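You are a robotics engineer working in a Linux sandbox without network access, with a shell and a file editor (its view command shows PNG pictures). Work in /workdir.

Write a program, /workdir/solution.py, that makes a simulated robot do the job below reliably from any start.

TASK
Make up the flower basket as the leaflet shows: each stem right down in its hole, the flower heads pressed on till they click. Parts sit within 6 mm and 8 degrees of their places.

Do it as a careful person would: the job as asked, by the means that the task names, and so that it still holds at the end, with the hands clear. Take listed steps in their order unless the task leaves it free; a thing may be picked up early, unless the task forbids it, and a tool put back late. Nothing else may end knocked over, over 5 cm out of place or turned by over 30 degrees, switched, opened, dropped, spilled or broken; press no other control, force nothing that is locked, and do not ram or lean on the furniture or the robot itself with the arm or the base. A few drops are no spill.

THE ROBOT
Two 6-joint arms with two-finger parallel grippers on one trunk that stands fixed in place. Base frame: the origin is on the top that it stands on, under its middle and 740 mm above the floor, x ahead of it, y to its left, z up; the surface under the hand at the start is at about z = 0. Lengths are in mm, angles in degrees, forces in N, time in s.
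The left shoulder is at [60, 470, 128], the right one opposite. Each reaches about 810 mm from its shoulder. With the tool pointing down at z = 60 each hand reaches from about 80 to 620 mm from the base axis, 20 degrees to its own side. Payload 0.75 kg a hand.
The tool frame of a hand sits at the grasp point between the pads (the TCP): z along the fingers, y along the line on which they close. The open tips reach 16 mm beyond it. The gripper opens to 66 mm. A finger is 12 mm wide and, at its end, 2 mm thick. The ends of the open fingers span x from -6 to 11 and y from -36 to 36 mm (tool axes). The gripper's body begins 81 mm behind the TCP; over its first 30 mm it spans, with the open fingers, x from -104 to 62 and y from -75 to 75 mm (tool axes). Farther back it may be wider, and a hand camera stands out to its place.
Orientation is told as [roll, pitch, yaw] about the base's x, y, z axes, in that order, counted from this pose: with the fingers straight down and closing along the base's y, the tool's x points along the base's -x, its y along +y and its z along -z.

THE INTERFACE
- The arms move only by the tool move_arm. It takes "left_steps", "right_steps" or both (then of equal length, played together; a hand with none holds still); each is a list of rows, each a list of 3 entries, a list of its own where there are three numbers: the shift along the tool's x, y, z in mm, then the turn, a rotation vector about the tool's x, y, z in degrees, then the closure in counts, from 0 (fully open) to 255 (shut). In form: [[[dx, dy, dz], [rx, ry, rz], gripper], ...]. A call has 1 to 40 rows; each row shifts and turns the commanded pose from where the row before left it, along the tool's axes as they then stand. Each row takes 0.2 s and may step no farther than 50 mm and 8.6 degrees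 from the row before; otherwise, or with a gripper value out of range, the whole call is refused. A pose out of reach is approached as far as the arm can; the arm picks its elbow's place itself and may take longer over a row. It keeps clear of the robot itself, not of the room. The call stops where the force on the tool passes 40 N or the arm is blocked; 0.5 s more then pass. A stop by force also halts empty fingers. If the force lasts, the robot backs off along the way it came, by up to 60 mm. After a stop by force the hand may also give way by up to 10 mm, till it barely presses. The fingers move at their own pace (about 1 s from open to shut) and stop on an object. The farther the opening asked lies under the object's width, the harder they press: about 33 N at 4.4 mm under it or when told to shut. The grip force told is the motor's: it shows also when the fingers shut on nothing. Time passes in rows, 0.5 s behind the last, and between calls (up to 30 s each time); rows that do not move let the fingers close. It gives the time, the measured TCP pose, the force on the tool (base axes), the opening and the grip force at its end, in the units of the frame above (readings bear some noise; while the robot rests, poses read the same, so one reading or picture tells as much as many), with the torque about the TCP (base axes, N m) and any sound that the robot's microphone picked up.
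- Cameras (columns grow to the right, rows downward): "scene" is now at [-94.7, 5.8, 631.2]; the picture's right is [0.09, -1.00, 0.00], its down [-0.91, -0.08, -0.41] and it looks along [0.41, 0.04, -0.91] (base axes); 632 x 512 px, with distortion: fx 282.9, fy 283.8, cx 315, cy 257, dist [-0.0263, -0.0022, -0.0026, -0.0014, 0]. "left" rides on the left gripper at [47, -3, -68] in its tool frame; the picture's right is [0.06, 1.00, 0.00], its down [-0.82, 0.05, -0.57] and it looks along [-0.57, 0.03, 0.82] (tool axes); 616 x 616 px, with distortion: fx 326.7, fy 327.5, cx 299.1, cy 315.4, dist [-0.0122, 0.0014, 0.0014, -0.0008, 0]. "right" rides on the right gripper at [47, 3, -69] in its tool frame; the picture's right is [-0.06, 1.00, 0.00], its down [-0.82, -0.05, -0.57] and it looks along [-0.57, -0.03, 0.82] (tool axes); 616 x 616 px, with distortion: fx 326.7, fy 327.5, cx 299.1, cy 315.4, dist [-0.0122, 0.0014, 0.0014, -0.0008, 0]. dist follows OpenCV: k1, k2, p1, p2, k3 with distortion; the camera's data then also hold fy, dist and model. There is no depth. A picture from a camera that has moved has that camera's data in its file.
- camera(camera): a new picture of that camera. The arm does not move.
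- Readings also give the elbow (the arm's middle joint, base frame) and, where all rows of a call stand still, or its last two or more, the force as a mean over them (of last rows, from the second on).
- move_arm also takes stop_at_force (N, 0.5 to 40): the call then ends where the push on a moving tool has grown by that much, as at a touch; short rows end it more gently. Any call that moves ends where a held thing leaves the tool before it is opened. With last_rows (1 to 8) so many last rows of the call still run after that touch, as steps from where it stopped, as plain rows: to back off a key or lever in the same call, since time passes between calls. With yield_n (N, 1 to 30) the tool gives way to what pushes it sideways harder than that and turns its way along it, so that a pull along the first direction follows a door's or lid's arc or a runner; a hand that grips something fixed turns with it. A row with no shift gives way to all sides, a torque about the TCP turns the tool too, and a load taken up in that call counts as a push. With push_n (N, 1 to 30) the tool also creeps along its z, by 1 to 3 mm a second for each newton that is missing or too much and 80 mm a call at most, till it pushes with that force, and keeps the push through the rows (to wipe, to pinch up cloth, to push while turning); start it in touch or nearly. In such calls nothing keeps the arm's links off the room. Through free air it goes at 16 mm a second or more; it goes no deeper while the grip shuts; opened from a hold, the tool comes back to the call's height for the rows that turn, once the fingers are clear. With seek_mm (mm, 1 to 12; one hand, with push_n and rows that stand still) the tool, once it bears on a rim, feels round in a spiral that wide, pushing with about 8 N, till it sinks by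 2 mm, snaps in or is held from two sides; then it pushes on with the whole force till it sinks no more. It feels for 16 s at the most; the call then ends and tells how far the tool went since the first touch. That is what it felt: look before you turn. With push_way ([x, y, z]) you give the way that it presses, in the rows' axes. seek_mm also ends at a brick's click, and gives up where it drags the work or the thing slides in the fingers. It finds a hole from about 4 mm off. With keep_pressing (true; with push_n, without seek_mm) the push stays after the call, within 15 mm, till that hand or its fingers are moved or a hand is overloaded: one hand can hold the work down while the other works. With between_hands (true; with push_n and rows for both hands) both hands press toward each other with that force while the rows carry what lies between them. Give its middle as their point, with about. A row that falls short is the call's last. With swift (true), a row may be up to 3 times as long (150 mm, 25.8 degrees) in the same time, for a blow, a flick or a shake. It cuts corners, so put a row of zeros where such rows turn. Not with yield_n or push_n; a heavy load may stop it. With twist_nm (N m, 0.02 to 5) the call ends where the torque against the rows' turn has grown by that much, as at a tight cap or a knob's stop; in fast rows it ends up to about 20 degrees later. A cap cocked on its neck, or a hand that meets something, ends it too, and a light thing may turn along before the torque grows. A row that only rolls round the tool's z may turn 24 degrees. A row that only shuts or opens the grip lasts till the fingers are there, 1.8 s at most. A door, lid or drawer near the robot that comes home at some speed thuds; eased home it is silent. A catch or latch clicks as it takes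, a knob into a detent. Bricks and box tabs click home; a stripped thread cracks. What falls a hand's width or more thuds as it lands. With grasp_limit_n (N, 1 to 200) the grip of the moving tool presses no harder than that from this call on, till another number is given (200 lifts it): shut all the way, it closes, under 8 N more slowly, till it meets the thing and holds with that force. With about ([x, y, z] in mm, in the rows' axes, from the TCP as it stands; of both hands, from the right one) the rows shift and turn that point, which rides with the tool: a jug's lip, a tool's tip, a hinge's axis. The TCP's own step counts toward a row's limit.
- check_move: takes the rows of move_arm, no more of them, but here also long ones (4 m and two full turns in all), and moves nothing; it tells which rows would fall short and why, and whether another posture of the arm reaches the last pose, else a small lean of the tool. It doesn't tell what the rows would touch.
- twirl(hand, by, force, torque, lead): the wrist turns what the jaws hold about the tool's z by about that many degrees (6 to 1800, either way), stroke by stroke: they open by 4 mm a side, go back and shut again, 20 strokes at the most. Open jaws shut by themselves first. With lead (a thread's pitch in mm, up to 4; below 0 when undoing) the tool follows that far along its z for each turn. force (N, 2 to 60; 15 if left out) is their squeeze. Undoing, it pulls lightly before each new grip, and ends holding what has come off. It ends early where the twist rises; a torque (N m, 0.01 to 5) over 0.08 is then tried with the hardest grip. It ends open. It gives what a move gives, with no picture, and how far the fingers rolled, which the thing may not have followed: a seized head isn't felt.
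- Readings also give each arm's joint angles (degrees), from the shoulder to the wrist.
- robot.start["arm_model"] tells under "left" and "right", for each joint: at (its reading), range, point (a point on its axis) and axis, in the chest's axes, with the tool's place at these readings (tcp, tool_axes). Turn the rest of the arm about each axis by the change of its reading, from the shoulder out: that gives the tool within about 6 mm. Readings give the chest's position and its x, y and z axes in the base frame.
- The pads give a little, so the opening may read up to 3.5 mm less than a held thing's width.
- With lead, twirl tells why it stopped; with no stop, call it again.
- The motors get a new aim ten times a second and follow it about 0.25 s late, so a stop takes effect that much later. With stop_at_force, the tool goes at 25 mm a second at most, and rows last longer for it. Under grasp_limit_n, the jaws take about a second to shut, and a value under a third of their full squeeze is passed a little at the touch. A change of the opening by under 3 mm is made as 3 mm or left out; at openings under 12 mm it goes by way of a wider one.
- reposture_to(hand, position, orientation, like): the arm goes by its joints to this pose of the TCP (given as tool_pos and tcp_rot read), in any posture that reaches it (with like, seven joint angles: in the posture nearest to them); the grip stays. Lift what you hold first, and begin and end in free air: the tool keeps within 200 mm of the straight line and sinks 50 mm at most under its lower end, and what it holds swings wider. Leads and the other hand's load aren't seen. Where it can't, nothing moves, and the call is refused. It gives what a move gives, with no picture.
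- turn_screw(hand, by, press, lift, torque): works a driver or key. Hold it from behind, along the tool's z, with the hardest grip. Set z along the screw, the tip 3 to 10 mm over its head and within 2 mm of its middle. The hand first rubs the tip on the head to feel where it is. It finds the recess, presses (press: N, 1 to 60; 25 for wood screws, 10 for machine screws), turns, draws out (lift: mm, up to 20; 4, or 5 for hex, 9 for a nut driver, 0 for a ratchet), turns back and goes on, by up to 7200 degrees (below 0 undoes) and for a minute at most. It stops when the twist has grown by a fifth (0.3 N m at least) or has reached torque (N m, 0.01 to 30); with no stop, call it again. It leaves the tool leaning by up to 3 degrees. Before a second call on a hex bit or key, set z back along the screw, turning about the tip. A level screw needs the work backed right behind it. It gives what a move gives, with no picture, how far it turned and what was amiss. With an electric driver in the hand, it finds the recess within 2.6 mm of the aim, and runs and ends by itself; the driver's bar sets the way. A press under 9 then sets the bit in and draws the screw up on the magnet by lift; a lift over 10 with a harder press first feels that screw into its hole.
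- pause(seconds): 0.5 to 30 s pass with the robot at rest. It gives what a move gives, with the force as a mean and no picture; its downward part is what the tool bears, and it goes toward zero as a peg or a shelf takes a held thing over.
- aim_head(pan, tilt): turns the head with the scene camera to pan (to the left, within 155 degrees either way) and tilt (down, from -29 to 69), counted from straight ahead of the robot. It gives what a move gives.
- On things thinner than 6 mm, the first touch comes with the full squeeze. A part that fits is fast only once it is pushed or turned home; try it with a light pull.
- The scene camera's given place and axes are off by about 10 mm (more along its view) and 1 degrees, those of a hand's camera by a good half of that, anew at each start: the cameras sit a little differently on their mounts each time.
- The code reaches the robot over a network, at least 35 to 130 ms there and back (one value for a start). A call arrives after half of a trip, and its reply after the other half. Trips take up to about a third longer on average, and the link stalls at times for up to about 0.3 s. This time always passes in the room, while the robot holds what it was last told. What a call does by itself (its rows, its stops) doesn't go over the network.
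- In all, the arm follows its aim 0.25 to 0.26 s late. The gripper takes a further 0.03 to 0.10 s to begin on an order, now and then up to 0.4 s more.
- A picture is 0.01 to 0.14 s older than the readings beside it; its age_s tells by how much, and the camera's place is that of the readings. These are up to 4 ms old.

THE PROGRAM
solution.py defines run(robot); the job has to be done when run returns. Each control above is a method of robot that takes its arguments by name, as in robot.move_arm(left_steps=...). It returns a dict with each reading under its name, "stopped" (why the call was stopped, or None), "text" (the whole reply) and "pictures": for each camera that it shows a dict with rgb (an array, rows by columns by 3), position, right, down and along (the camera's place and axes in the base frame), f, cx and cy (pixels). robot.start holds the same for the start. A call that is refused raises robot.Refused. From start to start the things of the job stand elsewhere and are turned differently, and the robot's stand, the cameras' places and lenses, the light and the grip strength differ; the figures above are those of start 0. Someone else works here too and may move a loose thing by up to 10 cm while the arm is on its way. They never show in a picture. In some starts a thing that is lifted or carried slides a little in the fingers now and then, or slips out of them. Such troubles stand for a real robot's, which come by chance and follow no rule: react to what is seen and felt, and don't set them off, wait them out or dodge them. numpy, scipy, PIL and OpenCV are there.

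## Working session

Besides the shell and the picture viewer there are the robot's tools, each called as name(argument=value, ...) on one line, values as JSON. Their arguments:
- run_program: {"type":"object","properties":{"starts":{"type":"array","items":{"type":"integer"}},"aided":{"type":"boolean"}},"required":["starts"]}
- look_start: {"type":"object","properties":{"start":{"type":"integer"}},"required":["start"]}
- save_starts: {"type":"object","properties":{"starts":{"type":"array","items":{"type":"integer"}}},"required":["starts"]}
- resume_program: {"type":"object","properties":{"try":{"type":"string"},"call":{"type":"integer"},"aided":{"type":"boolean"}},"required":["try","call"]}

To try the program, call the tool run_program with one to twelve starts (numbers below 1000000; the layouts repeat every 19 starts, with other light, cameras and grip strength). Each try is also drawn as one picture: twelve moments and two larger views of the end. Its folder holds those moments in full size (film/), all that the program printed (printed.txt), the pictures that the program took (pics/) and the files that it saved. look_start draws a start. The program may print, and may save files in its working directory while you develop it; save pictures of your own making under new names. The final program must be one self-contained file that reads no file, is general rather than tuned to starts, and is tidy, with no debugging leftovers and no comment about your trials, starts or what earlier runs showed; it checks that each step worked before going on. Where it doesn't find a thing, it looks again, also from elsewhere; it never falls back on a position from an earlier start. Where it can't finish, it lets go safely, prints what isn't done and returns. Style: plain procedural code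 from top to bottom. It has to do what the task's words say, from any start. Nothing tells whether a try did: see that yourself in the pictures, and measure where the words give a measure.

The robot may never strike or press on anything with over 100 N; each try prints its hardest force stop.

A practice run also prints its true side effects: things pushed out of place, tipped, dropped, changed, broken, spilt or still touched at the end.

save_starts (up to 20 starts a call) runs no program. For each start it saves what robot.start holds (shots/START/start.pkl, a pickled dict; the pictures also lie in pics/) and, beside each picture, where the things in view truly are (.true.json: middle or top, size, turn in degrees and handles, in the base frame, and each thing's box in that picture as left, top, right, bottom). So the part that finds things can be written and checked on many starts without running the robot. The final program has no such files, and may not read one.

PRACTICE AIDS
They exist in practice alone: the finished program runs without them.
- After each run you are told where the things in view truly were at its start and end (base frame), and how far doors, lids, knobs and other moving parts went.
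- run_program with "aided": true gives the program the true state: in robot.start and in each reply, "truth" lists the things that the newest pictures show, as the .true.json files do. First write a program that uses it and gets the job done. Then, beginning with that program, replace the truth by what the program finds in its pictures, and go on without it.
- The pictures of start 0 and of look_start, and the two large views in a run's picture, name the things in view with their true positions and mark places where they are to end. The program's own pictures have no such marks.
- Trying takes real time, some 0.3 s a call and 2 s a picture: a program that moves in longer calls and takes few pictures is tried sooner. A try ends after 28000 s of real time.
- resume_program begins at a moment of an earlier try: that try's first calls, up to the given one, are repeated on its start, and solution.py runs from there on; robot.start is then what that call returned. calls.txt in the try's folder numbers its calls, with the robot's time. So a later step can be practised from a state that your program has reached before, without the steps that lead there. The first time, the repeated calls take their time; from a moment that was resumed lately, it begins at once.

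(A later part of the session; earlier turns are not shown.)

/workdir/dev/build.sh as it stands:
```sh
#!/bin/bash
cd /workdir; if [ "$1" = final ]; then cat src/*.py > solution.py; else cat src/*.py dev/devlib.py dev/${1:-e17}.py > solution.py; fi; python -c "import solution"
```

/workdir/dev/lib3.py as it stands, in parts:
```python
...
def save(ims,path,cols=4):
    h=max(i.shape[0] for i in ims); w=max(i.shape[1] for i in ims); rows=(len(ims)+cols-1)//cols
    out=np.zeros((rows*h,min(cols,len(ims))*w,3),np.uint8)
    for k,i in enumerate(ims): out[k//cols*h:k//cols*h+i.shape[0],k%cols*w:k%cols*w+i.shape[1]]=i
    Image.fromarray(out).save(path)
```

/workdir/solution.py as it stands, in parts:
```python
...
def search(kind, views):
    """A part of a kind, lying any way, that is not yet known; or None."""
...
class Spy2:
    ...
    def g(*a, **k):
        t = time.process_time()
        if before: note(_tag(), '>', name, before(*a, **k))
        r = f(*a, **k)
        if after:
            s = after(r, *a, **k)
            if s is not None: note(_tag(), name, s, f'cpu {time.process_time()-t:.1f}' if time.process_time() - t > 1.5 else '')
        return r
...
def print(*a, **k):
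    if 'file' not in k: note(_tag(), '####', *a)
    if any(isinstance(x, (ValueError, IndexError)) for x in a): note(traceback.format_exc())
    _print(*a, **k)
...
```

View /workdir/dev/a.png

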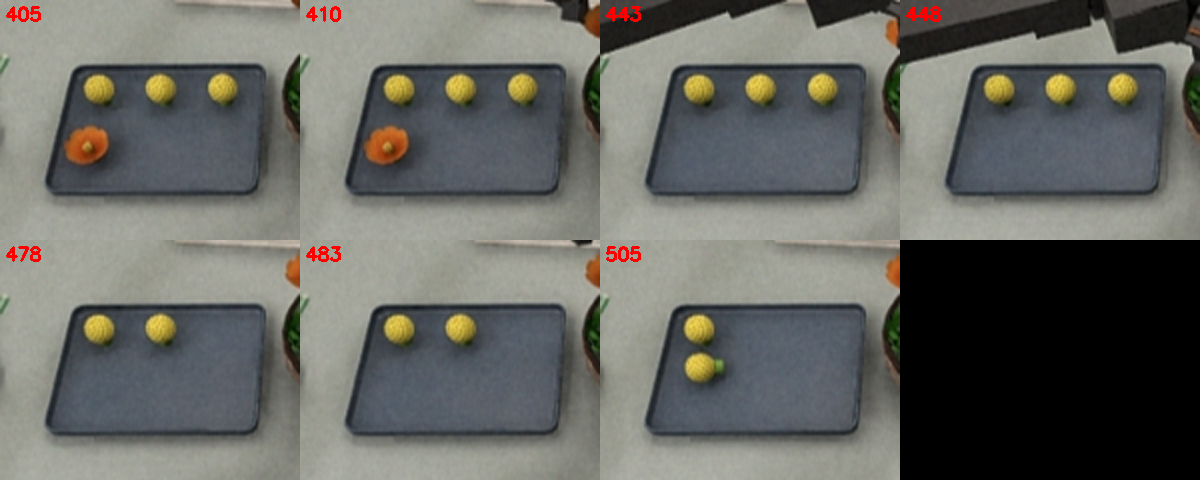

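```bash
cd /workdir && cat src/75_grips.py | sed -n 1,140p; grep -n "def set_opening" -A22 src/20_arm.py
```

```text
# ---------------------------------------------------------------- where the parts belong

ORDER = ("leaf sprig", "short stem", "long stem", "cosmos head", "pompom head", "lily")
STEM_OF = {"cosmos head": "short stem", "pompom head": "long stem"}
PEG_LENGTH = 7.0
HOLE_BOTTOM, FOAM_TOP = 22.0, 55.0


def engagement(kind):
    """How far a part goes into its hole or onto its peg."""
    return PEG_LENGTH if kind in STEM_OF else FOAM_TOP - HOLE_BOTTOM


def part_at(kind, hole):
    return next((part for part in parts_of(kind) if part.get("hole") == hole), None)


def support_of(kind, hole):
    return part_at(STEM_OF[kind], hole) if kind in STEM_OF else WORLD["basket"]


def seat_of(kind, hole):
    """Pose of a part that is right home at a hole of the basket, or on the stem in that hole."""
    offset = (LENGTH[STEM_OF[kind]] - PEG_LENGTH) * UP if kind in STEM_OF else np.r_[HOLES[hole, :2], HOLE_BOTTOM]
    return support_of(kind, hole)["pose"] @ shift(offset)


def open_holes(kind):
    return [hole for hole, wanted in enumerate(HOLE_KINDS)
            if wanted == STEM_OF.get(kind, kind) and support_of(kind, hole) and not part_at(kind, hole)]


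def loose_parts(kind):
    return [part for part in parts_of(kind) if "hole" not in part and not is_held(part)]


def at_seat(part, hole):
    pose, spot = inverse(seat_of(part["kind"], hole)) @ part["pose"], MAIN_SPOT[part["kind"]][0] * UP
    miss = place(pose, spot) - spot
    return norm(miss[:2]) < 10 and abs(miss[2]) < 7 and (part["kind"] in STEM_OF or axis_of(pose)[2] > 0.9)


# ---------------------------------------------------------------- choosing grips and ways to put parts down

# For each kind: height of a grip along the part, the part's width there, the least width that the fingers read
# when they hold it there, and the least angle between the fingers and the part's axis.
GRIPS = {"leaf sprig": [(65, 26, 12, 0), (29, 4.8, 1.5, 80), (15, 4.8, 1.5, 60)],
         "short stem": [(65, 11.6, 8.5, 0), (40, 5.6, 2, 70), (18, 5.6, 2, 50)],
         "long stem": [(95, 11.6, 8.5, 0), (68, 5.6, 2, 70), (22, 5.6, 2, 50)],
         "cosmos head": [(18, 44, 24, 0), (4.5, 15.2, 7, 100)], "pompom head": [(24, 32, 18, 0)],
         "lily": [(155, 38, 8, 0), (122, 5.6, 2, 50), (75, 5.6, 2, 40), (25, 5.6, 2, 40)]}
GRIP_ANGLES = np.r_[-160:-39:20, 0:181:10]
PAD_DEPTHS = (9.0, 12.5)
APPROACH = 55.0
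RELEASE_PLAY = 13.0
HOPELESS = -80.0


def passage(hand, tools, opening, things):
    """Joints at the stations of straight moves (tool poses, a row for each move), and a worth for each move:
    its least room, up to 9 mm, less something for a twisted wrist. It is well below zero if the hand would brush
    past something, and hopeless if the move cannot be made."""
    joints = joints_for(hand, tools, joints_for(hand, tools[:, :1]))
    with np.errstate(invalid="ignore"):
        smooth = ((abs(joints[..., 4]) > 15) & (joints[..., 2] > 32) & (abs(joints[..., 5]) < 160)
                  & (abs(joints - joints[:, :1]).max(-1) < 60) & (joints[..., 4] < JOINT_HIGH[4] - 4)).all(1)
    worth = np.full(len(tools), -99.0)
    room = clearance(hand, joints[smooth], opening, things).min(-1)
    worth[smooth] = (np.select([room > 0, room > -5], [np.minimum(room, 9), 3 * room - 22], -99)
                     - abs(joints[smooth, 0]) @ [0, 0, 0, 0.015, 0, 0.008])
    return joints, worth


def stations(tools, rises, backs=()):
    """Tool poses that are raised, and ones that are drawn back along the fingers."""
    return np.stack([shift(np.multiply.outer(rise, UP)) @ tools for rise in rises]
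                    + [tools @ shift(-back * UP) for back in backs], 1)


def sunk_by(tools, opening, spot):
    """How far the fingertips would be in the table or the furniture that lies under a spot."""
    heights = np.arange(0, spot[2], 0.5)
    level = heights[distance_to(furniture(), spot * [1, 1, 0] + np.outer(heights, UP)) <= 0].max(initial=0)
    tips = place(tools, np.transpose(grid([-2.5, 9], [-opening / 2 - 2, opening / 2 + 2], [16])))
    return np.maximum(level + 1 - tips[..., 2].min(-1), 0)


def grip_options(hand, part):
    """Ways to take a part, with the best spin about its axis for each way to hold it."""
    part["pose"] = along(origin(part["pose"]), axis_of(part["pose"]))
    spins = np.arange(0, 360, 12.0)
    angle, depth, spin = grid(GRIP_ANGLES, PAD_DEPTHS, spins)
    for rank, (height, width, narrowest, least_angle) in enumerate(GRIPS[part["kind"]]):
        grips = shift(height * UP) @ pointing(spin, angle) @ shift(-np.c_[np.full(len(depth), 3), 0 * depth, depth])
        sunk = sunk_by(part["pose"] @ grips, width + 11, place(part["pose"], height * UP))
        tools = shift(np.outer(sunk, UP)) @ part["pose"] @ grips
        grips = inverse(part["pose"]) @ tools
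        usable = (angle_between(axis_of(tools), -UP) < 72) & (abs(angle) >= least_angle) & (sunk < 7)
        lifting = passage(hand, stations(tools[usable], (0, 25, 55)), width, standing_things(part))[1]
        for opening in (width + 22, width + 11):
            worth = np.full(len(tools), -99.0)
            coming = passage(hand, stations(tools[usable], [0], (20, APPROACH)), opening, standing_things())[1]
            worth[usable] = np.minimum(coming, lifting + 2)
            worth -= 0.1 * np.maximum(abs(angle - 30) - 5, 0) + 0.5 * (depth - min(PAD_DEPTHS)) + 3 * rank + 0.7 * sunk
            worth -= 0.01 * max(norm(middle(part) - SHOULDER[hand]) - 450, 0)
            for best in np.arange(0, len(worth), len(spins)) + worth.reshape(-1, len(spins)).argmax(1):
                if worth[best] > HOPELESS:
                    yield {"worth": worth[best], "hand": hand, "part": part, "tool": grips[best], "height": height,
                           "opening": opening, "width": width, "narrowest": narrowest,
                           "hold": (hand, height, angle[best], depth[best])}


def way_to_set(hand, kind, in_hand, width):
    """Best way to bring a held part to a free place in the basket."""
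    if not open_holes(kind):
        return {"worth": -99.0, "hole": None}
    hole, spin = grid(open_holes(kind), np.arange(0, 360, 10.0))
    seats = np.repeat([seat_of(kind, hole) for hole in open_holes(kind)], 36, axis=0)
    rise = max(basket_top() + 14 - seats[0, 2, 3], engagement(kind) + 36)
    tools = seats @ turn(2, spin) @ inverse(in_hand)
    joints, worth = passage(hand, stations(tools, (0, rise / 3, 2 * rise / 3, rise), [30]),
                            width + RELEASE_PLAY, standing_things())
    far = norm(origin(seats) - SHOULDER[hand])
    best = np.argmax(worth + 0.04 * far)
    return {"worth": worth[best], "hole": hole[best], "down": joints[best, 0], "above": joints[best, 3]}


def bare_table(points):
    """Which points of the table the last overview shows free of anything."""
    scene = WORLD["scene"]
    plain = (abs(tint(scene, "hue")) < 0.12) & (tint(scene, "black") == 0)
    return sample(cv2.blur(plain.astype(np.float32), (5, 5)), project(scene, points * [1, 1, 0])) > 0.8


def way_to_lay(hand, kind, in_hand, width):
    """Best way to lay a held part on the table, with its top toward the shoulder if it can be."""
    x, y = grid(np.arange(130, 420, 35.0), -SIDE[hand] * np.arange(-70, 500, 45.0))
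    spots = np.c_[x, y, 0 * x]
166:def set_opening(robot, hand, opening, squeeze=200):
167-    arm = ARM[hand]
168-    arm["closure"] = int(np.clip(round(255 * (1 - opening / FULL_OPENING)), 0, 255))
169-    take_readings(robot.move_arm(**{hand + "_steps": [[STILL, STILL, arm["closure"]]]}, grasp_limit_n=squeeze))
170-    return arm["width"]
171-
172-
173-def wake(robot):
174-    """Sets up the books that are kept on both arms."""
175-    start = robot.start
176-    WORLD.clear()
177-    WORLD.update({"snaps": 0, "laid down": 0, "parts": [], "rng": np.random.default_rng(0)})
178-    for hand in SIDE:
179-        axes = np.array(start["arm_model"][hand]["tool_axes"]).T
180-        tool = shift(start[hand + "_tool_pos"])
181-        tool[:3, :3] = Rotation.from_matrix(axes).as_matrix()
182-        ARM[hand] = {"calibration": np.zeros(13), "closure": 0, "holds": None,
183-                     "mount": inverse(tool) @ given_camera(start["pictures"][hand])}
184-    take_readings(start)
185-    for hand in SIDE:
186-        resync(hand)
```

```bash
cd /workdir && dev/build.sh final && wc -l solution.py && awk 'length>120' solution.py; python - <<'EOF'
import ast,re,collections
s=open('/workdir/solution.py').read(); t=ast.parse(s)
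names=collections.Counter(n.id for n in ast.walk(t) if isinstance(n,ast.Name) and isinstance(n.ctx,ast.Load))
top=[]
for n in t.body:
    if isinstance(n,(ast.FunctionDef,ast.ClassDef)): top.append(n.name)
    elif isinstance(n,ast.Assign): top+=[x.id for tg in n.targets for x in ast.walk(tg) if isinstance(x,ast.Name)]
    elif isinstance(n,(ast.Import,ast.ImportFrom)): top+=[(a.asname or a.name) for a in n.names]
print('unused top',[x for x in top if not names[x]],'dups',[x for x,c in collections.Counter(top).items() if c>1])
import builtins
for f in [n for n in ast.walk(t) if isinstance(n,ast.FunctionDef)]:
    st={x.id for x in ast.walk(f) if isinstance(x,ast.Name) and isinstance(x.ctx,ast.Store)}|{a.arg for g in ast.walk(f) if isinstance(g,(ast.FunctionDef,ast.Lambda)) for a in g.args.args+([g.args.vararg] if g.args.vararg else [])+g.args.kwonlyargs+([g.args.kwarg] if g.args.kwarg else [])}
    ld={x.id for x in ast.walk(f) if isinstance(x,ast.Name) and isinstance(x.ctx,ast.Load)}
    if st-ld-{'_'}: print('unused local',f.name,st-ld-{'_'})
print([l for l in s.split('\n') if re.search(r'open\(|pickle|truth|\bos\.|imread|imwrite|np\.load|np\.save|sleep|trial|start \d|run \d|debug|TODO',l)])
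print([l.strip() for l in s.split('\n') if 'print(' in l])
EOF
sed -n 1,32p solution.py; grep -n '^\s*#' solution.py | grep -v -- '-----' | cut -c1-150
```

```text
2176 solution.py
unused top ['run'] dups []
[]
['print("Not done: the hands could not be cleared away:", trouble)', 'print(f"Not done: {left} x {kind} not in the basket")', 'print(f"Not done: a {part[\'kind\']} was not heard to click")', 'print("Trouble:", trouble)']
"""Makes up the flower basket: sprigs, short stems, long stems, cosmos heads, pompom heads, lily.

Lengths are in mm and angles in degrees. A pose is a 4 x 4 matrix in the base frame.
A part's pose has its origin at the part's foot and its z along the part's axis.
"""
from functools import lru_cache, partial

import cv2
import numpy as np
from scipy import ndimage
from scipy.optimize import least_squares
from scipy.spatial import ConvexHull
from scipy.spatial.transform import Rotation

# ---------------------------------------------------------------- geometry

UP = np.array([0.0, 0.0, 1.0])
SIDE = {"left": -1, "right": 1}
OTHER = {"left": "right", "right": "left"}
SHOULDER = {"left": np.array([60.0, 470.0, 128.1]), "right": np.array([60.0, -470.0, 128.1])}
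UPPER_ARM = np.array([59.55, 0.0, 300.0])
FOREARM = 300.0
HAND = 199.7
JOINT_LOW = np.array([-168, -98, 22, -168, -98, -170])
JOINT_HIGH = np.array([168, 66, 168, 168, 121, 170])


def norm(v):
    return np.linalg.norm(v, axis=-1)


def unit(v):
436:# Outline of the open fingers as a hand's camera sees it: back, end and inner edge, in the tool frame.
666:# Each colour is made of stretches in the plane of log(green / red) and log(green / blue): their ends, their width,
667:# and the most green that they may have as a share of the table's.
894:# Colour, points that show it and points that do not.
942:# Height along each part's axis and colour of its most telling spot.
945:# Where the parts are laid out, in the frame of the rack or the tray.
1321:# Heading from the shoulder's line, slant and distance of the calibration views, with the tool's roll.
1614:# For each kind: height of a grip along the part, the part's width there, the least width that the fingers read
1615:# when they hold it there, and the least angle between the fingers and the part's axis.
```

```bash
cd /workdir && md5sum solution.py
```

```text
20b159f10e46799aec5767727f9f574c  solution.py
```

run_program(starts=[4000,4001,4002,4003,4004,4005,4006,4007,4008,4009,4010,4011])

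```text
start 4000: the program ran to its end; ended at 783 s after 607 calls; force stops 0; side effects: none; picture: runs/041_start4000/film.png
truly, at the start (base frame, mm): foam-filled basket middle [266.0, 10.0, 31.0], turned -106.0 degrees; short stem middle [203.0, -137.0, 44.0], turned -91.0 degrees; long stem middle [261.0, -138.0, 59.0], turned -91.0 degrees; leaf sprig middle [199.0, -302.0, 48.0], turned -91.0 degrees; short stem middle [202.0, -192.0, 44.0], turned -91.0 degrees; long stem middle [260.0, -193.0, 59.0], turned -91.0 degrees; leaf sprig middle [257.0, -303.0, 48.0], turned -91.0 degrees; short stem middle [201.0, -247.0, 44.0], turned -91.0 degrees; long stem middle [259.0, -248.0, 59.0], turned -91.0 degrees; leaf sprig middle [345.0, -336.0, 10.0], turned -48.0 degrees; lily middle [317.0, -195.0, 89.0], turned -91.0 degrees; cosmos head middle [213.0, 328.0, 17.0], turned -79.0 degrees; pompom head middle [286.0, 341.0, 24.0], turned -79.0 degrees; cosmos head middle [226.0, 259.0, 17.0], turned -79.0 degrees; pompom head middle [299.0, 273.0, 24.0], turned -79.0 degrees; cosmos head middle [239.0, 190.0, 17.0], turned -79.0 degrees
truly, at the end (base frame, mm): foam-filled basket middle [266.0, 11.0, 31.0], turned -106.0 degrees; long stem middle [257.0, 45.0, 77.0], turned -28.0 degrees; leaf sprig middle [326.0, -6.0, 66.0], turned -154.0 degrees; short stem middle [213.0, 26.0, 62.0], turned -9.0 degrees; long stem middle [300.0, 1.0, 77.0], turned -8.0 degrees; leaf sprig middle [252.0, 71.0, 66.0], turned -108.0 degrees; short stem middle [280.0, -43.0, 62.0], turned 21.0 degrees; long stem middle [241.0, -13.0, 77.0], turned -125.0 degrees; leaf sprig middle [223.0, -33.0, 66.0], turned 169.0 degrees; lily middle [269.0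, 12.0, 107.0], turned -108.0 degrees; cosmos head middle [281.0, -42.0, 107.0], turned -109.0 degrees; pompom head middle [254.0, 44.0, 144.0], turned -120.0 degrees; cosmos head middle [307.0, 49.0, 107.0], turned -155.0 degrees; pompom head middle [300.0, 1.0, 144.0], turned -103.0 degrees; cosmos head middle [213.0, 26.0, 107.0], turned -69.0 degrees; pompom head middle [240.0, -11.0, 144.0], turned -94.0 degrees

start 4001: the program ran to its end; ended at 754 s after 637 calls; force stops 0; side effects: none; picture: runs/041_start4001/film.png
truly, at the start (base frame, mm): foam-filled basket middle [302.0, -75.0, 31.0], turned 100.0 degrees; short stem middle [253.0, -234.0, 44.0], turned -81.0 degrees; long stem middle [311.0, -225.0, 59.0], turned -81.0 degrees; leaf sprig middle [432.0, -404.0, 10.0], turned 154.0 degrees; short stem middle [262.0, -289.0, 44.0], turned -81.0 degrees; long stem middle [319.0, -279.0, 59.0], turned -81.0 degrees; leaf sprig middle [337.0, -388.0, 48.0], turned -81.0 degrees; short stem middle [271.0, -343.0, 44.0], turned -81.0 degrees; long stem middle [328.0, -334.0, 59.0], turned -81.0 degrees; leaf sprig middle [385.0, -324.0, 48.0], turned -81.0 degrees; lily middle [376.0, -271.0, 89.0], turned -81.0 degrees; cosmos head middle [276.0, 226.0, 17.0], turned -86.0 degrees; pompom head middle [350.0, 231.0, 24.0], turned -86.0 degrees; cosmos head middle [281.0, 156.0, 17.0], turned -86.0 degrees; pompom head middle [355.0, 161.0, 24.0], turned -86.0 degrees; cosmos head middle [285.0, 86.0, 17.0], turned -86.0 degrees
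truly, at the end (base frame, mm): foam-filled basket middle [303.0, -75.0, 31.0], turned 100.0 degrees; short stem middle [267.0, -31.0, 62.0], turned -74.0 degrees; long stem middle [268.0, -80.0, 77.0], turned -66.0 degrees; leaf sprig middle [242.0, -84.0, 66.0], turned 105.0 degrees; short stem middle [284.0, -127.0, 62.0], turned -69.0 degrees; long stem middle [326.0, -100.0, 77.0], turned -13.0 degrees; leaf sprig middle [326.0, -17.0, 66.0], turned -45.0 degrees; short stem middle [359.0, -64.0, 62.0], turned -63.0 degrees; long stem middle [317.0, -41.0, 77.0], turned -51.0 degrees; leaf sprig middle [342.0, -123.0, 66.0], turned 115.0 degrees; lily middle [305.0, -73.0, 107.0], turned -96.0 degrees; cosmos head middle [266.0, -29.0, 107.0], turned -110.0 degrees; pompom head middle [265.0, -79.0, 144.0], turned -122.0 degrees; cosmos head middle [284.0, -127.0, 107.0], turned -93.0 degrees; pompom head middle [327.0, -98.0, 144.0], turned -105.0 degrees; cosmos head middle [359.0, -63.0, 107.0], turned -94.0 degrees

start 4002: the program ran to its end; ended at 774 s after 634 calls; force stops 0; side effects: none; picture: runs/041_start4002/film.png
truly, at the start (base frame, mm): foam-filled basket middle [279.0, -35.0, 31.0], turned -87.0 degrees; short stem middle [221.0, -184.0, 44.0], turned -96.0 degrees; long stem middle [279.0, -190.0, 59.0], turned -96.0 degrees; leaf sprig middle [202.0, -348.0, 48.0], turned -96.0 degrees; short stem middle [215.0, -238.0, 44.0], turned -96.0 degrees; long stem middle [272.0, -245.0, 59.0], turned -96.0 degrees; leaf sprig middle [260.0, -354.0, 48.0], turned -96.0 degrees; short stem middle [209.0, -293.0, 44.0], turned -96.0 degrees; long stem middle [266.0, -300.0, 59.0], turned -96.0 degrees; leaf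 sprig middle [481.0, -236.0, 10.0], turned -102.0 degrees; lily middle [329.0, -252.0, 89.0], turned -96.0 degrees; cosmos head middle [228.0, 292.0, 17.0], turned -90.0 degrees; pompom head middle [302.0, 293.0, 24.0], turned -90.0 degrees; cosmos head middle [229.0, 222.0, 17.0], turned -90.0 degrees; pompom head middle [303.0, 223.0, 24.0], turned -90.0 degrees; cosmos head middle [229.0, 152.0, 17.0], turned -90.0 degrees
truly, at the end (base frame, mm): foam-filled basket middle [280.0, -34.0, 31.0], turned -87.0 degrees; short stem middle [306.0, 17.0, 62.0], turned -83.0 degrees; long stem middle [315.0, -31.0, 77.0], turned -44.0 degrees; leaf sprig middle [342.0, -31.0, 66.0], turned -180.0 degrees; long stem middle [263.0, -65.0, 77.0], turned -43.0 degrees; leaf sprig middle [245.0, 18.0, 66.0], turned -60.0 degrees; short stem middle [311.0, -81.0, 62.0], turned -11.0 degrees; long stem middle [260.0, -4.0, 77.0], turned -82.0 degrees; leaf sprig middle [252.0, -88.0, 66.0], turned -169.0 degrees; lily middle [282.0, -32.0, 107.0], turned -68.0 degrees; cosmos head middle [226.0, -38.0, 107.0], turned -125.0 degrees; pompom head middle [259.0, -2.0, 144.0], turned -119.0 degrees; cosmos head middle [306.0, 19.0, 107.0], turned -148.0 degrees; pompom head middle [315.0, -29.0, 144.0], turned -112.0 degrees; cosmos head middle [311.0, -81.0, 107.0], turned -24.0 degrees; pompom head middle [261.0, -66.0, 144.0], turned -103.0 degrees

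start 4003: the program ran to its end; ended at 744 s after 599 calls; force stops 0; side effects: none; picture: runs/041_start4003/film.png
truly, at the start (base frame, mm): foam-filled basket middle [335.0, 16.0, 31.0], turned -93.0 degrees; short stem middle [251.0, -117.0, 44.0], turned -89.0 degrees; long stem middle [309.0, -116.0, 59.0], turned -89.0 degrees; leaf sprig middle [254.0, -282.0, 48.0], turned -89.0 degrees; short stem middle [252.0, -172.0, 44.0], turned -89.0 degrees; long stem middle [310.0, -171.0, 59.0], turned -89.0 degrees; leaf sprig middle [364.0, -310.0, 50.0], turned -42.0 degrees; short stem middle [253.0, -227.0, 44.0], turned -89.0 degrees; long stem middle [311.0, -226.0, 59.0], turned -89.0 degrees; leaf sprig middle [369.0, -225.0, 48.0], turned -89.0 degrees; lily middle [367.0, -170.0, 89.0], turned -89.0 degrees; cosmos head middle [257.0, 332.0, 17.0], turned -84.0 degrees; pompom head middle [330.0, 340.0, 24.0], turned -84.0 degrees; cosmos head middle [264.0, 263.0, 17.0], turned -84.0 degrees; pompom head middle [337.0, 270.0, 24.0], turned -84.0 degrees; cosmos head middle [271.0, 193.0, 17.0], turned -84.0 degrees
truly, at the end (base frame, mm): foam-filled basket middle [335.0, 18.0, 31.0], turned -93.0 degrees; short stem middle [365.0, 66.0, 62.0], turned -97.0 degrees; long stem middle [370.0, 16.0, 77.0], turned -86.0 degrees; leaf sprig middle [307.0, 74.0, 66.0], turned -115.0 degrees; short stem middle [280.0, 21.0, 62.0], turned -94.0 degrees; long stem middle [316.0, -11.0, 77.0], turned -55.0 degrees; leaf sprig middle [301.0, -35.0, 66.0], turned -149.0 degrees; short stem middle [361.0, -31.0, 62.0], turned -100.0 degrees; long stem middle [318.0, 51.0, 77.0], turned -75.0 degrees; leaf sprig middle [397.0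, 15.0, 66.0], turned -180.0 degrees; lily middle [334.0, 21.0, 107.0], turned -92.0 degrees; cosmos head middle [280.0, 21.0, 107.0], turned -59.0 degrees; pompom head middle [316.0, -11.0, 144.0], turned -120.0 degrees; cosmos head middle [364.0, 68.0, 107.0], turned -65.0 degrees; pompom head middle [317.0, 52.0, 144.0], turned -110.0 degrees; cosmos head middle [360.0, -29.0, 107.0], turned -93.0 degrees

start 4004: the program ran to its end; ended at 840 s after 674 calls; force stops 0; side effects: none; picture: runs/041_start4004/film.png
truly, at the start (base frame, mm): foam-filled basket middle [302.0, 32.0, 31.0], turned -84.0 degrees; short stem middle [267.0, -133.0, 44.0], turned -90.0 degrees; long stem middle [325.0, -132.0, 59.0], turned -90.0 degrees; leaf sprig middle [250.0, -297.0, 44.0], turned 77.0 degrees; short stem middle [267.0, -188.0, 44.0], turned -90.0 degrees; long stem middle [325.0, -187.0, 59.0], turned -90.0 degrees; leaf sprig middle [352.0, -318.0, 50.0], turned -40.0 degrees; short stem middle [267.0, -243.0, 44.0], turned -90.0 degrees; long stem middle [325.0, -242.0, 59.0], turned -90.0 degrees; leaf sprig middle [438.0, -74.0, 10.0], turned -31.0 degrees; lily middle [425.0, -155.0, 12.0], turned -168.0 degrees; cosmos head middle [264.0, 360.0, 17.0], turned -87.0 degrees; pompom head middle [338.0, 364.0, 24.0], turned -87.0 degrees; cosmos head middle [269.0, 290.0, 17.0], turned -87.0 degrees; pompom head middle [342.0, 294.0, 24.0], turned -87.0 degrees; cosmos head middle [273.0, 220.0, 17.0], turned -87.0 degrees
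truly, at the end (base frame, mm): foam-filled basket middle [302.0, 34.0, 31.0], turned -85.0 degrees; long stem middle [339.0, 38.0, 77.0], turned -131.0 degrees; leaf sprig middle [365.0, 39.0, 66.0], turned 168.0 degrees; short stem middle [335.0, -12.0, 62.0], turned -95.0 degrees; long stem middle [289.0, 3.0, 77.0], turned -70.0 degrees; leaf sprig middle [266.0, 84.0, 66.0], turned 3.0 degrees; short stem middle [247.0, 30.0, 62.0], turned -104.0 degrees; long stem middle [281.0, 63.0, 77.0], turned -43.0 degrees; leaf sprig middle [276.0, -22.0, 66.0], turned 92.0 degrees; lily middle [305.0, 35.0, 107.0], turned -179.0 degrees; cosmos head middle [326.0, 85.0, 107.0], turned -49.0 degrees; pompom head middle [278.0, 64.0, 144.0], turned -127.0 degrees; cosmos head middle [335.0, -12.0, 107.0], turned -94.0 degrees; pompom head middle [341.0, 38.0, 144.0], turned -106.0 degrees; cosmos head middle [247.0, 32.0, 107.0], turned -127.0 degrees; pompom head middle [291.0, 3.0, 144.0], turned -110.0 degrees
Trouble: the basket has been moved

start 4005: the program ran to its end; ended at 730 s after 600 calls; force stops 0; side effects: none; picture: runs/041_start4005/film.png
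truly, at the start (base frame, mm): foam-filled basket middle [293.0, 26.0, 31.0], turned 110.0 degrees; short stem middle [276.0, -133.0, 44.0], turned -88.0 degrees; long stem middle [334.0, -131.0, 59.0], turned -88.0 degrees; leaf sprig middle [299.0, -328.0, 50.0], turned 148.0 degrees; short stem middle [278.0, -188.0, 44.0], turned -88.0 degrees; long stem middle [336.0, -186.0, 59.0], turned -88.0 degrees; leaf sprig middle [434.0, -320.0, 10.0], turned -46.0 degrees; short stem middle [280.0, -243.0, 44.0], turned -88.0 degrees; long stem middle [338.0, -241.0, 59.0], turned -88.0 degrees; leaf sprig middle [396.0, -239.0, 48.0], turned -88.0 degrees; lily middle [394.0, -185.0, 89.0], turned -88.0 degrees; cosmos head middle [261.0, 336.0, 17.0], turned -86.0 degrees; pompom head middle [335.0, 341.0, 24.0], turned -86.0 degrees; cosmos head middle [266.0, 267.0, 17.0], turned -86.0 degrees; pompom head middle [340.0, 271.0, 24.0], turned -86.0 degrees; cosmos head middle [270.0, 197.0, 17.0], turned -86.0 degrees
truly, at the end (base frame, mm): foam-filled basket middle [294.0, 26.0, 31.0], turned 110.0 degrees; short stem middle [346.0, 45.0, 62.0], turned -84.0 degrees; long stem middle [262.0, 16.0, 77.0], turned -33.0 degrees; leaf sprig middle [236.0, 4.0, 66.0], turned 135.0 degrees; short stem middle [251.0, 63.0, 62.0], turned -68.0 degrees; long stem middle [320.0, 4.0, 77.0], turned -39.0 degrees; leaf sprig middle [341.0, -14.0, 66.0], turned 165.0 degrees; short stem middle [285.0, -28.0, 62.0], turned -108.0 degrees; long stem middle [301.0, 62.0, 77.0], turned -61.0 degrees; leaf sprig middle [305.0, 88.0, 66.0], turned -110.0 degrees; lily middle [297.0, 28.0, 107.0], turned -55.0 degrees; cosmos head middle [250.0, 64.0, 107.0], turned -101.0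 degrees; pompom head middle [301.0, 65.0, 144.0], turned -125.0 degrees; cosmos head middle [285.0, -26.0, 107.0], turned -139.0 degrees; pompom head middle [262.0, 18.0, 144.0], turned -125.0 degrees; cosmos head middle [345.0, 46.0, 107.0], turned -106.0 degrees

start 4006: the program ran to its end; ended at 808 s after 679 calls; force stops 0; side effects: none; picture: runs/041_start4006/film.png
truly, at the start (base frame, mm): foam-filled basket middle [286.0, -74.0, 31.0], turned -26.0 degrees; short stem middle [202.0, -230.0, 44.0], turned -87.0 degrees; long stem middle [260.0, -227.0, 59.0], turned -87.0 degrees; leaf sprig middle [200.0, -390.0, 50.0], turned -119.0 degrees; short stem middle [205.0, -285.0, 44.0], turned -87.0 degrees; long stem middle [263.0, -282.0, 59.0], turned -87.0 degrees; leaf sprig middle [332.0, -395.0, 44.0], turned -13.0 degrees; short stem middle [208.0, -340.0, 44.0], turned -87.0 degrees; long stem middle [266.0, -337.0, 59.0], turned -87.0 degrees; leaf sprig middle [350.0, -179.0, 10.0], turned 44.0 degrees; lily middle [320.0, -279.0, 89.0], turned -87.0 degrees; cosmos head middle [234.0, 240.0, 17.0], turned -94.0 degrees; pompom head middle [307.0, 235.0, 24.0], turned -94.0 degrees; cosmos head middle [229.0, 170.0, 17.0], turned -94.0 degrees; pompom head middle [303.0, 165.0, 24.0], turned -94.0 degrees; cosmos head middle [225.0, 100.0, 17.0], turned -94.0 degrees
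truly, at the end (base frame, mm): foam-filled basket middle [285.0, -72.0, 31.0], turned -27.0 degrees; short stem middle [254.0, -25.0, 62.0], turned -66.0 degrees; long stem middle [249.0, -73.0, 77.0], turned -99.0 degrees; leaf sprig middle [223.0, -75.0, 66.0], turned 45.0 degrees; short stem middle [340.0, -70.0, 62.0], turned -85.0 degrees; long stem middle [304.0, -101.0, 77.0], turned -24.0 degrees; leaf sprig middle [314.0, -17.0, 66.0], turned 111.0 degrees; short stem middle [259.0, -122.0, 62.0], turned 26.0 degrees; long stem middle [302.0, -40.0, 77.0], turned -45.0 degrees; leaf sprig middle [319.0, -124.0, 66.0], turned -85.0 degrees; lily middle [284.0, -75.0, 107.0], turned -59.0 degrees; cosmos head middle [257.0, -122.0, 107.0], turned 160.0 degrees; pompom head middle [304.0, -39.0, 144.0], turned -114.0 degrees; cosmos head middle [253.0, -24.0, 107.0], turned -115.0 degrees; pompom head middle [248.0, -72.0, 144.0], turned -105.0 degrees; cosmos head middle [339.0, -69.0, 107.0], turned -106.0 degrees

start 4007: the program ran to its end; ended at 808 s after 631 calls; force stops 0; side effects: none; picture: runs/041_start4007/film.png
truly, at the start (base frame, mm): foam-filled basket middle [272.0, 20.0, 31.0], turned -107.0 degrees; short stem middle [267.0, -132.0, 44.0], turned -90.0 degrees; long stem middle [325.0, -132.0, 59.0], turned -90.0 degrees; leaf sprig middle [195.0, -300.0, 10.0], turned 35.0 degrees; short stem middle [267.0, -187.0, 44.0], turned -90.0 degrees; long stem middle [325.0, -187.0, 59.0], turned -90.0 degrees; leaf sprig middle [325.0, -297.0, 48.0], turned -90.0 degrees; short stem middle [267.0, -242.0, 44.0], turned -90.0 degrees; long stem middle [325.0, -242.0, 59.0], turned -90.0 degrees; leaf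 sprig middle [472.0, -236.0, 44.0], turned 131.0 degrees; lily middle [382.0, -188.0, 89.0], turned -90.0 degrees; cosmos head middle [253.0, 326.0, 17.0], turned -83.0 degrees; pompom head middle [326.0, 335.0, 24.0], turned -83.0 degrees; cosmos head middle [261.0, 256.0, 17.0], turned -83.0 degrees; pompom head middle [335.0, 265.0, 24.0], turned -83.0 degrees; cosmos head middle [269.0, 187.0, 17.0], turned -83.0 degrees
truly, at the end (base frame, mm): foam-filled basket middle [273.0, 23.0, 31.0], turned -108.0 degrees; short stem middle [314.0, 61.0, 62.0], turned -99.0 degrees; long stem middle [246.0, 0.0, 77.0], turned -46.0 degrees; leaf sprig middle [226.0, -20.0, 66.0], turned 154.0 degrees; short stem middle [219.0, 41.0, 62.0], turned -84.0 degrees; long stem middle [306.0, 10.0, 77.0], turned -117.0 degrees; leaf sprig middle [259.0, 83.0, 66.0], turned -67.0 degrees; short stem middle [285.0, -33.0, 62.0], turned -107.0 degrees; long stem middle [265.0, 57.0, 77.0], turned -58.0 degrees; leaf sprig middle [332.0, 4.0, 66.0], turned 160.0 degrees; lily middle [275.0, 23.0, 107.0], turned -91.0 degrees; cosmos head middle [314.0, 63.0, 107.0], turned -73.0 degrees; pompom head middle [265.0, 57.0, 144.0], turned -116.0 degrees; cosmos head middle [285.0, -33.0, 107.0], turned -119.0 degrees; pompom head middle [244.0, 1.0, 144.0], turned -120.0 degrees; cosmos head middle [219.0, 42.0, 107.0], turned -68.0 degrees

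start 4008: the program ran to its end; ended at 804 s after 662 calls; force stops 0; side effects: none; picture: runs/041_start4008/film.png
truly, at the start (base frame, mm): foam-filled basket middle [283.0, 15.0, 31.0], turned -100.0 degrees; short stem middle [196.0, -127.0, 44.0], turned -92.0 degrees; long stem middle [254.0, -129.0, 59.0], turned -92.0 degrees; leaf sprig middle [380.0, -21.0, 44.0], turned -81.0 degrees; short stem middle [195.0, -182.0, 44.0], turned -92.0 degrees; long stem middle [252.0, -184.0, 59.0], turned -92.0 degrees; leaf sprig middle [283.0, -317.0, 44.0], turned -8.0 degrees; short stem middle [193.0, -237.0, 44.0], turned -92.0 degrees; long stem middle [251.0, -239.0, 59.0], turned -92.0 degrees; leaf sprig middle [350.0, -265.0, 10.0], turned -176.0 degrees; lily middle [309.0, -185.0, 89.0], turned -91.0 degrees; cosmos head middle [231.0, 327.0, 17.0], turned -87.0 degrees; pompom head middle [305.0, 331.0, 24.0], turned -87.0 degrees; cosmos head middle [235.0, 257.0, 17.0], turned -87.0 degrees; pompom head middle [309.0, 261.0, 24.0], turned -87.0 degrees; cosmos head middle [239.0, 187.0, 17.0], turned -87.0 degrees
truly, at the end (base frame, mm): foam-filled basket middle [284.0, 18.0, 31.0], turned -100.0 degrees; short stem middle [320.0, 60.0, 62.0], turned -90.0 degrees; long stem middle [318.0, 13.0, 77.0], turned -82.0 degrees; leaf sprig middle [244.0, -29.0, 66.0], turned 60.0 degrees; long stem middle [271.0, 50.0, 77.0], turned -37.0 degrees; leaf sprig middle [345.0, 7.0, 66.0], turned -48.0 degrees; short stem middle [302.0, -34.0, 62.0], turned 5.0 degrees; long stem middle [261.0, -8.0, 77.0], turned -118.0 degrees; leaf sprig middle [262.0, 76.0, 66.0], turned 162.0 degrees; lily middle [284.0, 16.0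, 107.0], turned -104.0 degrees; cosmos head middle [228.0, 27.0, 107.0], turned -66.0 degrees; pompom head middle [261.0, -6.0, 144.0], turned -127.0 degrees; cosmos head middle [302.0, -33.0, 107.0], turned -110.0 degrees; pompom head middle [271.0, 50.0, 144.0], turned -114.0 degrees; cosmos head middle [320.0, 60.0, 107.0], turned -74.0 degrees; pompom head middle [318.0, 14.0, 144.0], turned -98.0 degrees

start 4009: the program ran to its end; ended at 769 s after 620 calls; force stops 0; side effects: none; picture: runs/041_start4009/film.png
truly, at the start (base frame, mm): foam-filled basket middle [270.0, 28.0, 31.0], turned 157.0 degrees; short stem middle [262.0, -143.0, 44.0], turned -84.0 degrees; long stem middle [320.0, -137.0, 59.0], turned -84.0 degrees; leaf sprig middle [453.0, -177.0, 10.0], turned -153.0 degrees; short stem middle [267.0, -198.0, 44.0], turned -84.0 degrees; long stem middle [325.0, -192.0, 59.0], turned -84.0 degrees; leaf sprig middle [336.0, -301.0, 48.0], turned -84.0 degrees; short stem middle [273.0, -252.0, 44.0], turned -84.0 degrees; long stem middle [330.0, -247.0, 59.0], turned -84.0 degrees; leaf sprig middle [388.0, -241.0, 48.0], turned -84.0 degrees; lily middle [382.0, -187.0, 89.0], turned -84.0 degrees; cosmos head middle [289.0, 359.0, 17.0], turned -94.0 degrees; pompom head middle [363.0, 353.0, 24.0], turned -94.0 degrees; cosmos head middle [284.0, 289.0, 17.0], turned -94.0 degrees; pompom head middle [357.0, 283.0, 24.0], turned -94.0 degrees; cosmos head middle [278.0, 219.0, 17.0], turned -94.0 degrees
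truly, at the end (base frame, mm): foam-filled basket middle [270.0, 29.0, 31.0], turned 157.0 degrees; long stem middle [257.0, -2.0, 77.0], turned -37.0 degrees; leaf sprig middle [330.0, 37.0, 66.0], turned 5.0 degrees; short stem middle [215.0, 21.0, 62.0], turned -64.0 degrees; long stem middle [306.0, 32.0, 77.0], turned -107.0 degrees; leaf sprig middle [231.0, 78.0, 66.0], turned -42.0 degrees; short stem middle [303.0, -15.0, 62.0], turned -90.0 degrees; long stem middle [247.0, 57.0, 77.0], turned -45.0 degrees; leaf sprig middle [246.0, -29.0, 66.0], turned -116.0 degrees; lily middle [270.0, 29.0, 107.0], turned -62.0 degrees; cosmos head middle [292.0, 80.0, 107.0], turned -136.0 degrees; pompom head middle [307.0, 30.0, 144.0], turned -135.0 degrees; cosmos head middle [215.0, 21.0, 107.0], turned -148.0 degrees; pompom head middle [245.0, 58.0, 144.0], turned -122.0 degrees; cosmos head middle [302.0, -14.0, 107.0], turned -98.0 degrees; pompom head middle [258.0, 1.0, 144.0], turned -109.0 degrees
Trouble: the pompom head is not where it was

start 4010: the program ran to its end; ended at 739 s after 606 calls; force stops 0; side effects: none; picture: runs/041_start4010/film.png
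truly, at the start (base frame, mm): foam-filled basket middle [274.0, -11.0, 31.0], turned -86.0 degrees; short stem middle [227.0, -191.0, 44.0], turned -106.0 degrees; long stem middle [282.0, -207.0, 59.0], turned -106.0 degrees; leaf sprig middle [181.0, -349.0, 48.0], turned -106.0 degrees; short stem middle [211.0, -244.0, 44.0], turned -106.0 degrees; long stem middle [267.0, -260.0, 59.0], turned -106.0 degrees; leaf sprig middle [237.0, -366.0, 48.0], turned -106.0 degrees; short stem middle [196.0, -297.0, 44.0], turned -106.0 degrees; long stem middle [252.0, -313.0, 59.0], turned -106.0 degrees; leaf sprig middle [320.0, -361.0, 50.0], turned 75.0 degrees; lily middle [341.0, -193.0, 12.0], turned 67.0 degrees; cosmos head middle [225.0, 295.0, 17.0], turned -93.0 degrees; pompom head middle [299.0, 291.0, 24.0], turned -93.0 degrees; cosmos head middle [221.0, 226.0, 17.0], turned -93.0 degrees; pompom head middle [295.0, 221.0, 24.0], turned -93.0 degrees; cosmos head middle [217.0, 156.0, 17.0], turned -93.0 degrees
truly, at the end (base frame, mm): foam-filled basket middle [275.0, -9.0, 31.0], turned -85.0 degrees; short stem middle [298.0, 41.0, 62.0], turned -95.0 degrees; long stem middle [254.0, 20.0, 77.0], turned -72.0 degrees; leaf sprig middle [336.0, -4.0, 66.0], turned 151.0 degrees; short stem middle [307.0, -55.0, 62.0], turned -39.0 degrees; long stem middle [311.0, -5.0, 77.0], turned -134.0 degrees; leaf sprig middle [240.0, 41.0, 66.0], turned -60.0 degrees; short stem middle [220.0, -15.0, 62.0], turned 3.0 degrees; long stem middle [261.0, -40.0, 77.0], turned -89.0 degrees; leaf sprig middle [248.0, -65.0, 66.0], turned -92.0 degrees; lily middle [275.0, -11.0, 107.0], turned 157.0 degrees; cosmos head middle [297.0, 42.0, 107.0],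 turned -133.0 degrees; pompom head middle [262.0, -37.0, 144.0], turned -116.0 degrees; cosmos head middle [220.0, -15.0, 107.0], turned -64.0 degrees; pompom head middle [311.0, -3.0, 144.0], turned 130.0 degrees; cosmos head middle [306.0, -54.0, 107.0], turned -21.0 degrees
Trouble: the pompom head is not where it was

start 4011: the program ran to its end; ended at 717 s after 585 calls; force stops 0; side effects: none; picture: runs/041_start4011/film.png
truly, at the start (base frame, mm): foam-filled basket middle [314.0, 40.0, 31.0], turned -90.0 degrees; short stem middle [262.0, -125.0, 44.0], turned -85.0 degrees; long stem middle [320.0, -119.0, 59.0], turned -85.0 degrees; leaf sprig middle [277.0, -289.0, 48.0], turned -85.0 degrees; short stem middle [267.0, -179.0, 44.0], turned -85.0 degrees; long stem middle [325.0, -174.0, 59.0], turned -85.0 degrees; leaf sprig middle [335.0, -283.0, 48.0], turned -85.0 degrees; short stem middle [272.0, -234.0, 44.0], turned -85.0 degrees; long stem middle [330.0, -229.0, 59.0], turned -85.0 degrees; leaf sprig middle [388.0, -223.0, 48.0], turned -85.0 degrees; lily middle [381.0, -169.0, 89.0], turned -85.0 degrees; cosmos head middle [267.0, 332.0, 17.0], turned -86.0 degrees; pompom head middle [341.0, 337.0, 24.0], turned -86.0 degrees; cosmos head middle [272.0, 262.0, 17.0], turned -86.0 degrees; pompom head middle [346.0, 268.0, 24.0], turned -86.0 degrees; cosmos head middle [278.0, 192.0, 17.0], turned -86.0 degrees
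truly, at the end (base frame, mm): foam-filled basket middle [314.0, 41.0, 31.0], turned -89.0 degrees; short stem middle [259.0, 41.0, 62.0], turned -73.0 degrees; long stem middle [349.0, 42.0, 77.0], turned -12.0 degrees; leaf sprig middle [376.0, 42.0, 66.0], turned -93.0 degrees; short stem middle [343.0, -7.0, 62.0], turned -80.0 degrees; long stem middle [297.0, 10.0, 77.0], turned -39.0 degrees; leaf sprig middle [282.0, 95.0, 66.0], turned -44.0 degrees; short stem middle [342.0, 91.0, 62.0], turned -106.0 degrees; long stem middle [296.0, 72.0, 77.0], turned -68.0 degrees; leaf sprig middle [283.0, -14.0, 66.0], turned 130.0 degrees; lily middle [314.0, 39.0, 107.0], turned -73.0 degrees; cosmos head middle [342.0, 92.0, 107.0], turned -139.0 degrees; pompom head middle [295.0, 73.0, 144.0], turned -120.0 degrees; cosmos head middle [343.0, -7.0, 107.0], turned -97.0 degrees; pompom head middle [347.0, 43.0, 144.0], turned -111.0 degrees; cosmos head middle [259.0, 43.0, 107.0], turned -138.0 degrees
```

```bash
cd /workdir && md5sum solution.py runs/041_start4000/solution.py; ls runs/041_start4000 runs/041_start4000/film; cat runs/041_*/printed.txt; head -3 runs/041_start4000/calls.txt | cut -c1-200; ls runs/041_start4000/pics | tail -8; python - <<'EOF'
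import glob,os,json,numpy as np,cv2
from PIL import Image
ims=[]
for r in sorted(glob.glob('/workdir/runs/041_*')):
    pics=sorted(glob.glob(r+'/pics/*.png'),key=lambda p:int(os.path.basename(p).split('_')[0]))
    im=np.array(Image.open(pics[-1]).convert('RGB'))[20:400,110:490].copy()
    cv2.putText(im,r[-4:],(5,25),0,.8,(255,0,0),2); ims.append(im)
Image.fromarray(np.vstack([np.hstack(ims[i:i+4]) for i in (0,4,8)])).save('/workdir/dev/end041.png')
EOF
```

```text
20b159f10e46799aec5767727f9f574c  solution.py
20b159f10e46799aec5767727f9f574c  runs/041_start4000/solution.py
runs/041_start4000:
calls.txt
film
film.png
pics
printed.txt
solution.py

runs/041_start4000/film:
00_0s.png
01_44s.png
02_117s.png
03_175s.png
04_247s.png
05_381s.png
06_435s.png
07_527s.png
08_578s.png
09_658s.png
10_747s.png
11_783s.png
Trouble: the basket has been moved
Trouble: the pompom head is not where it was
Trouble: the pompom head is not where it was
1 1.3 s aim_head
2 2.9 s reposture_to
3 4.7 s reposture_to
637_left.json
637_left.png
640_left.json
640_left.png
642_left.json
642_left.png
644_left.json
644_left.png
```

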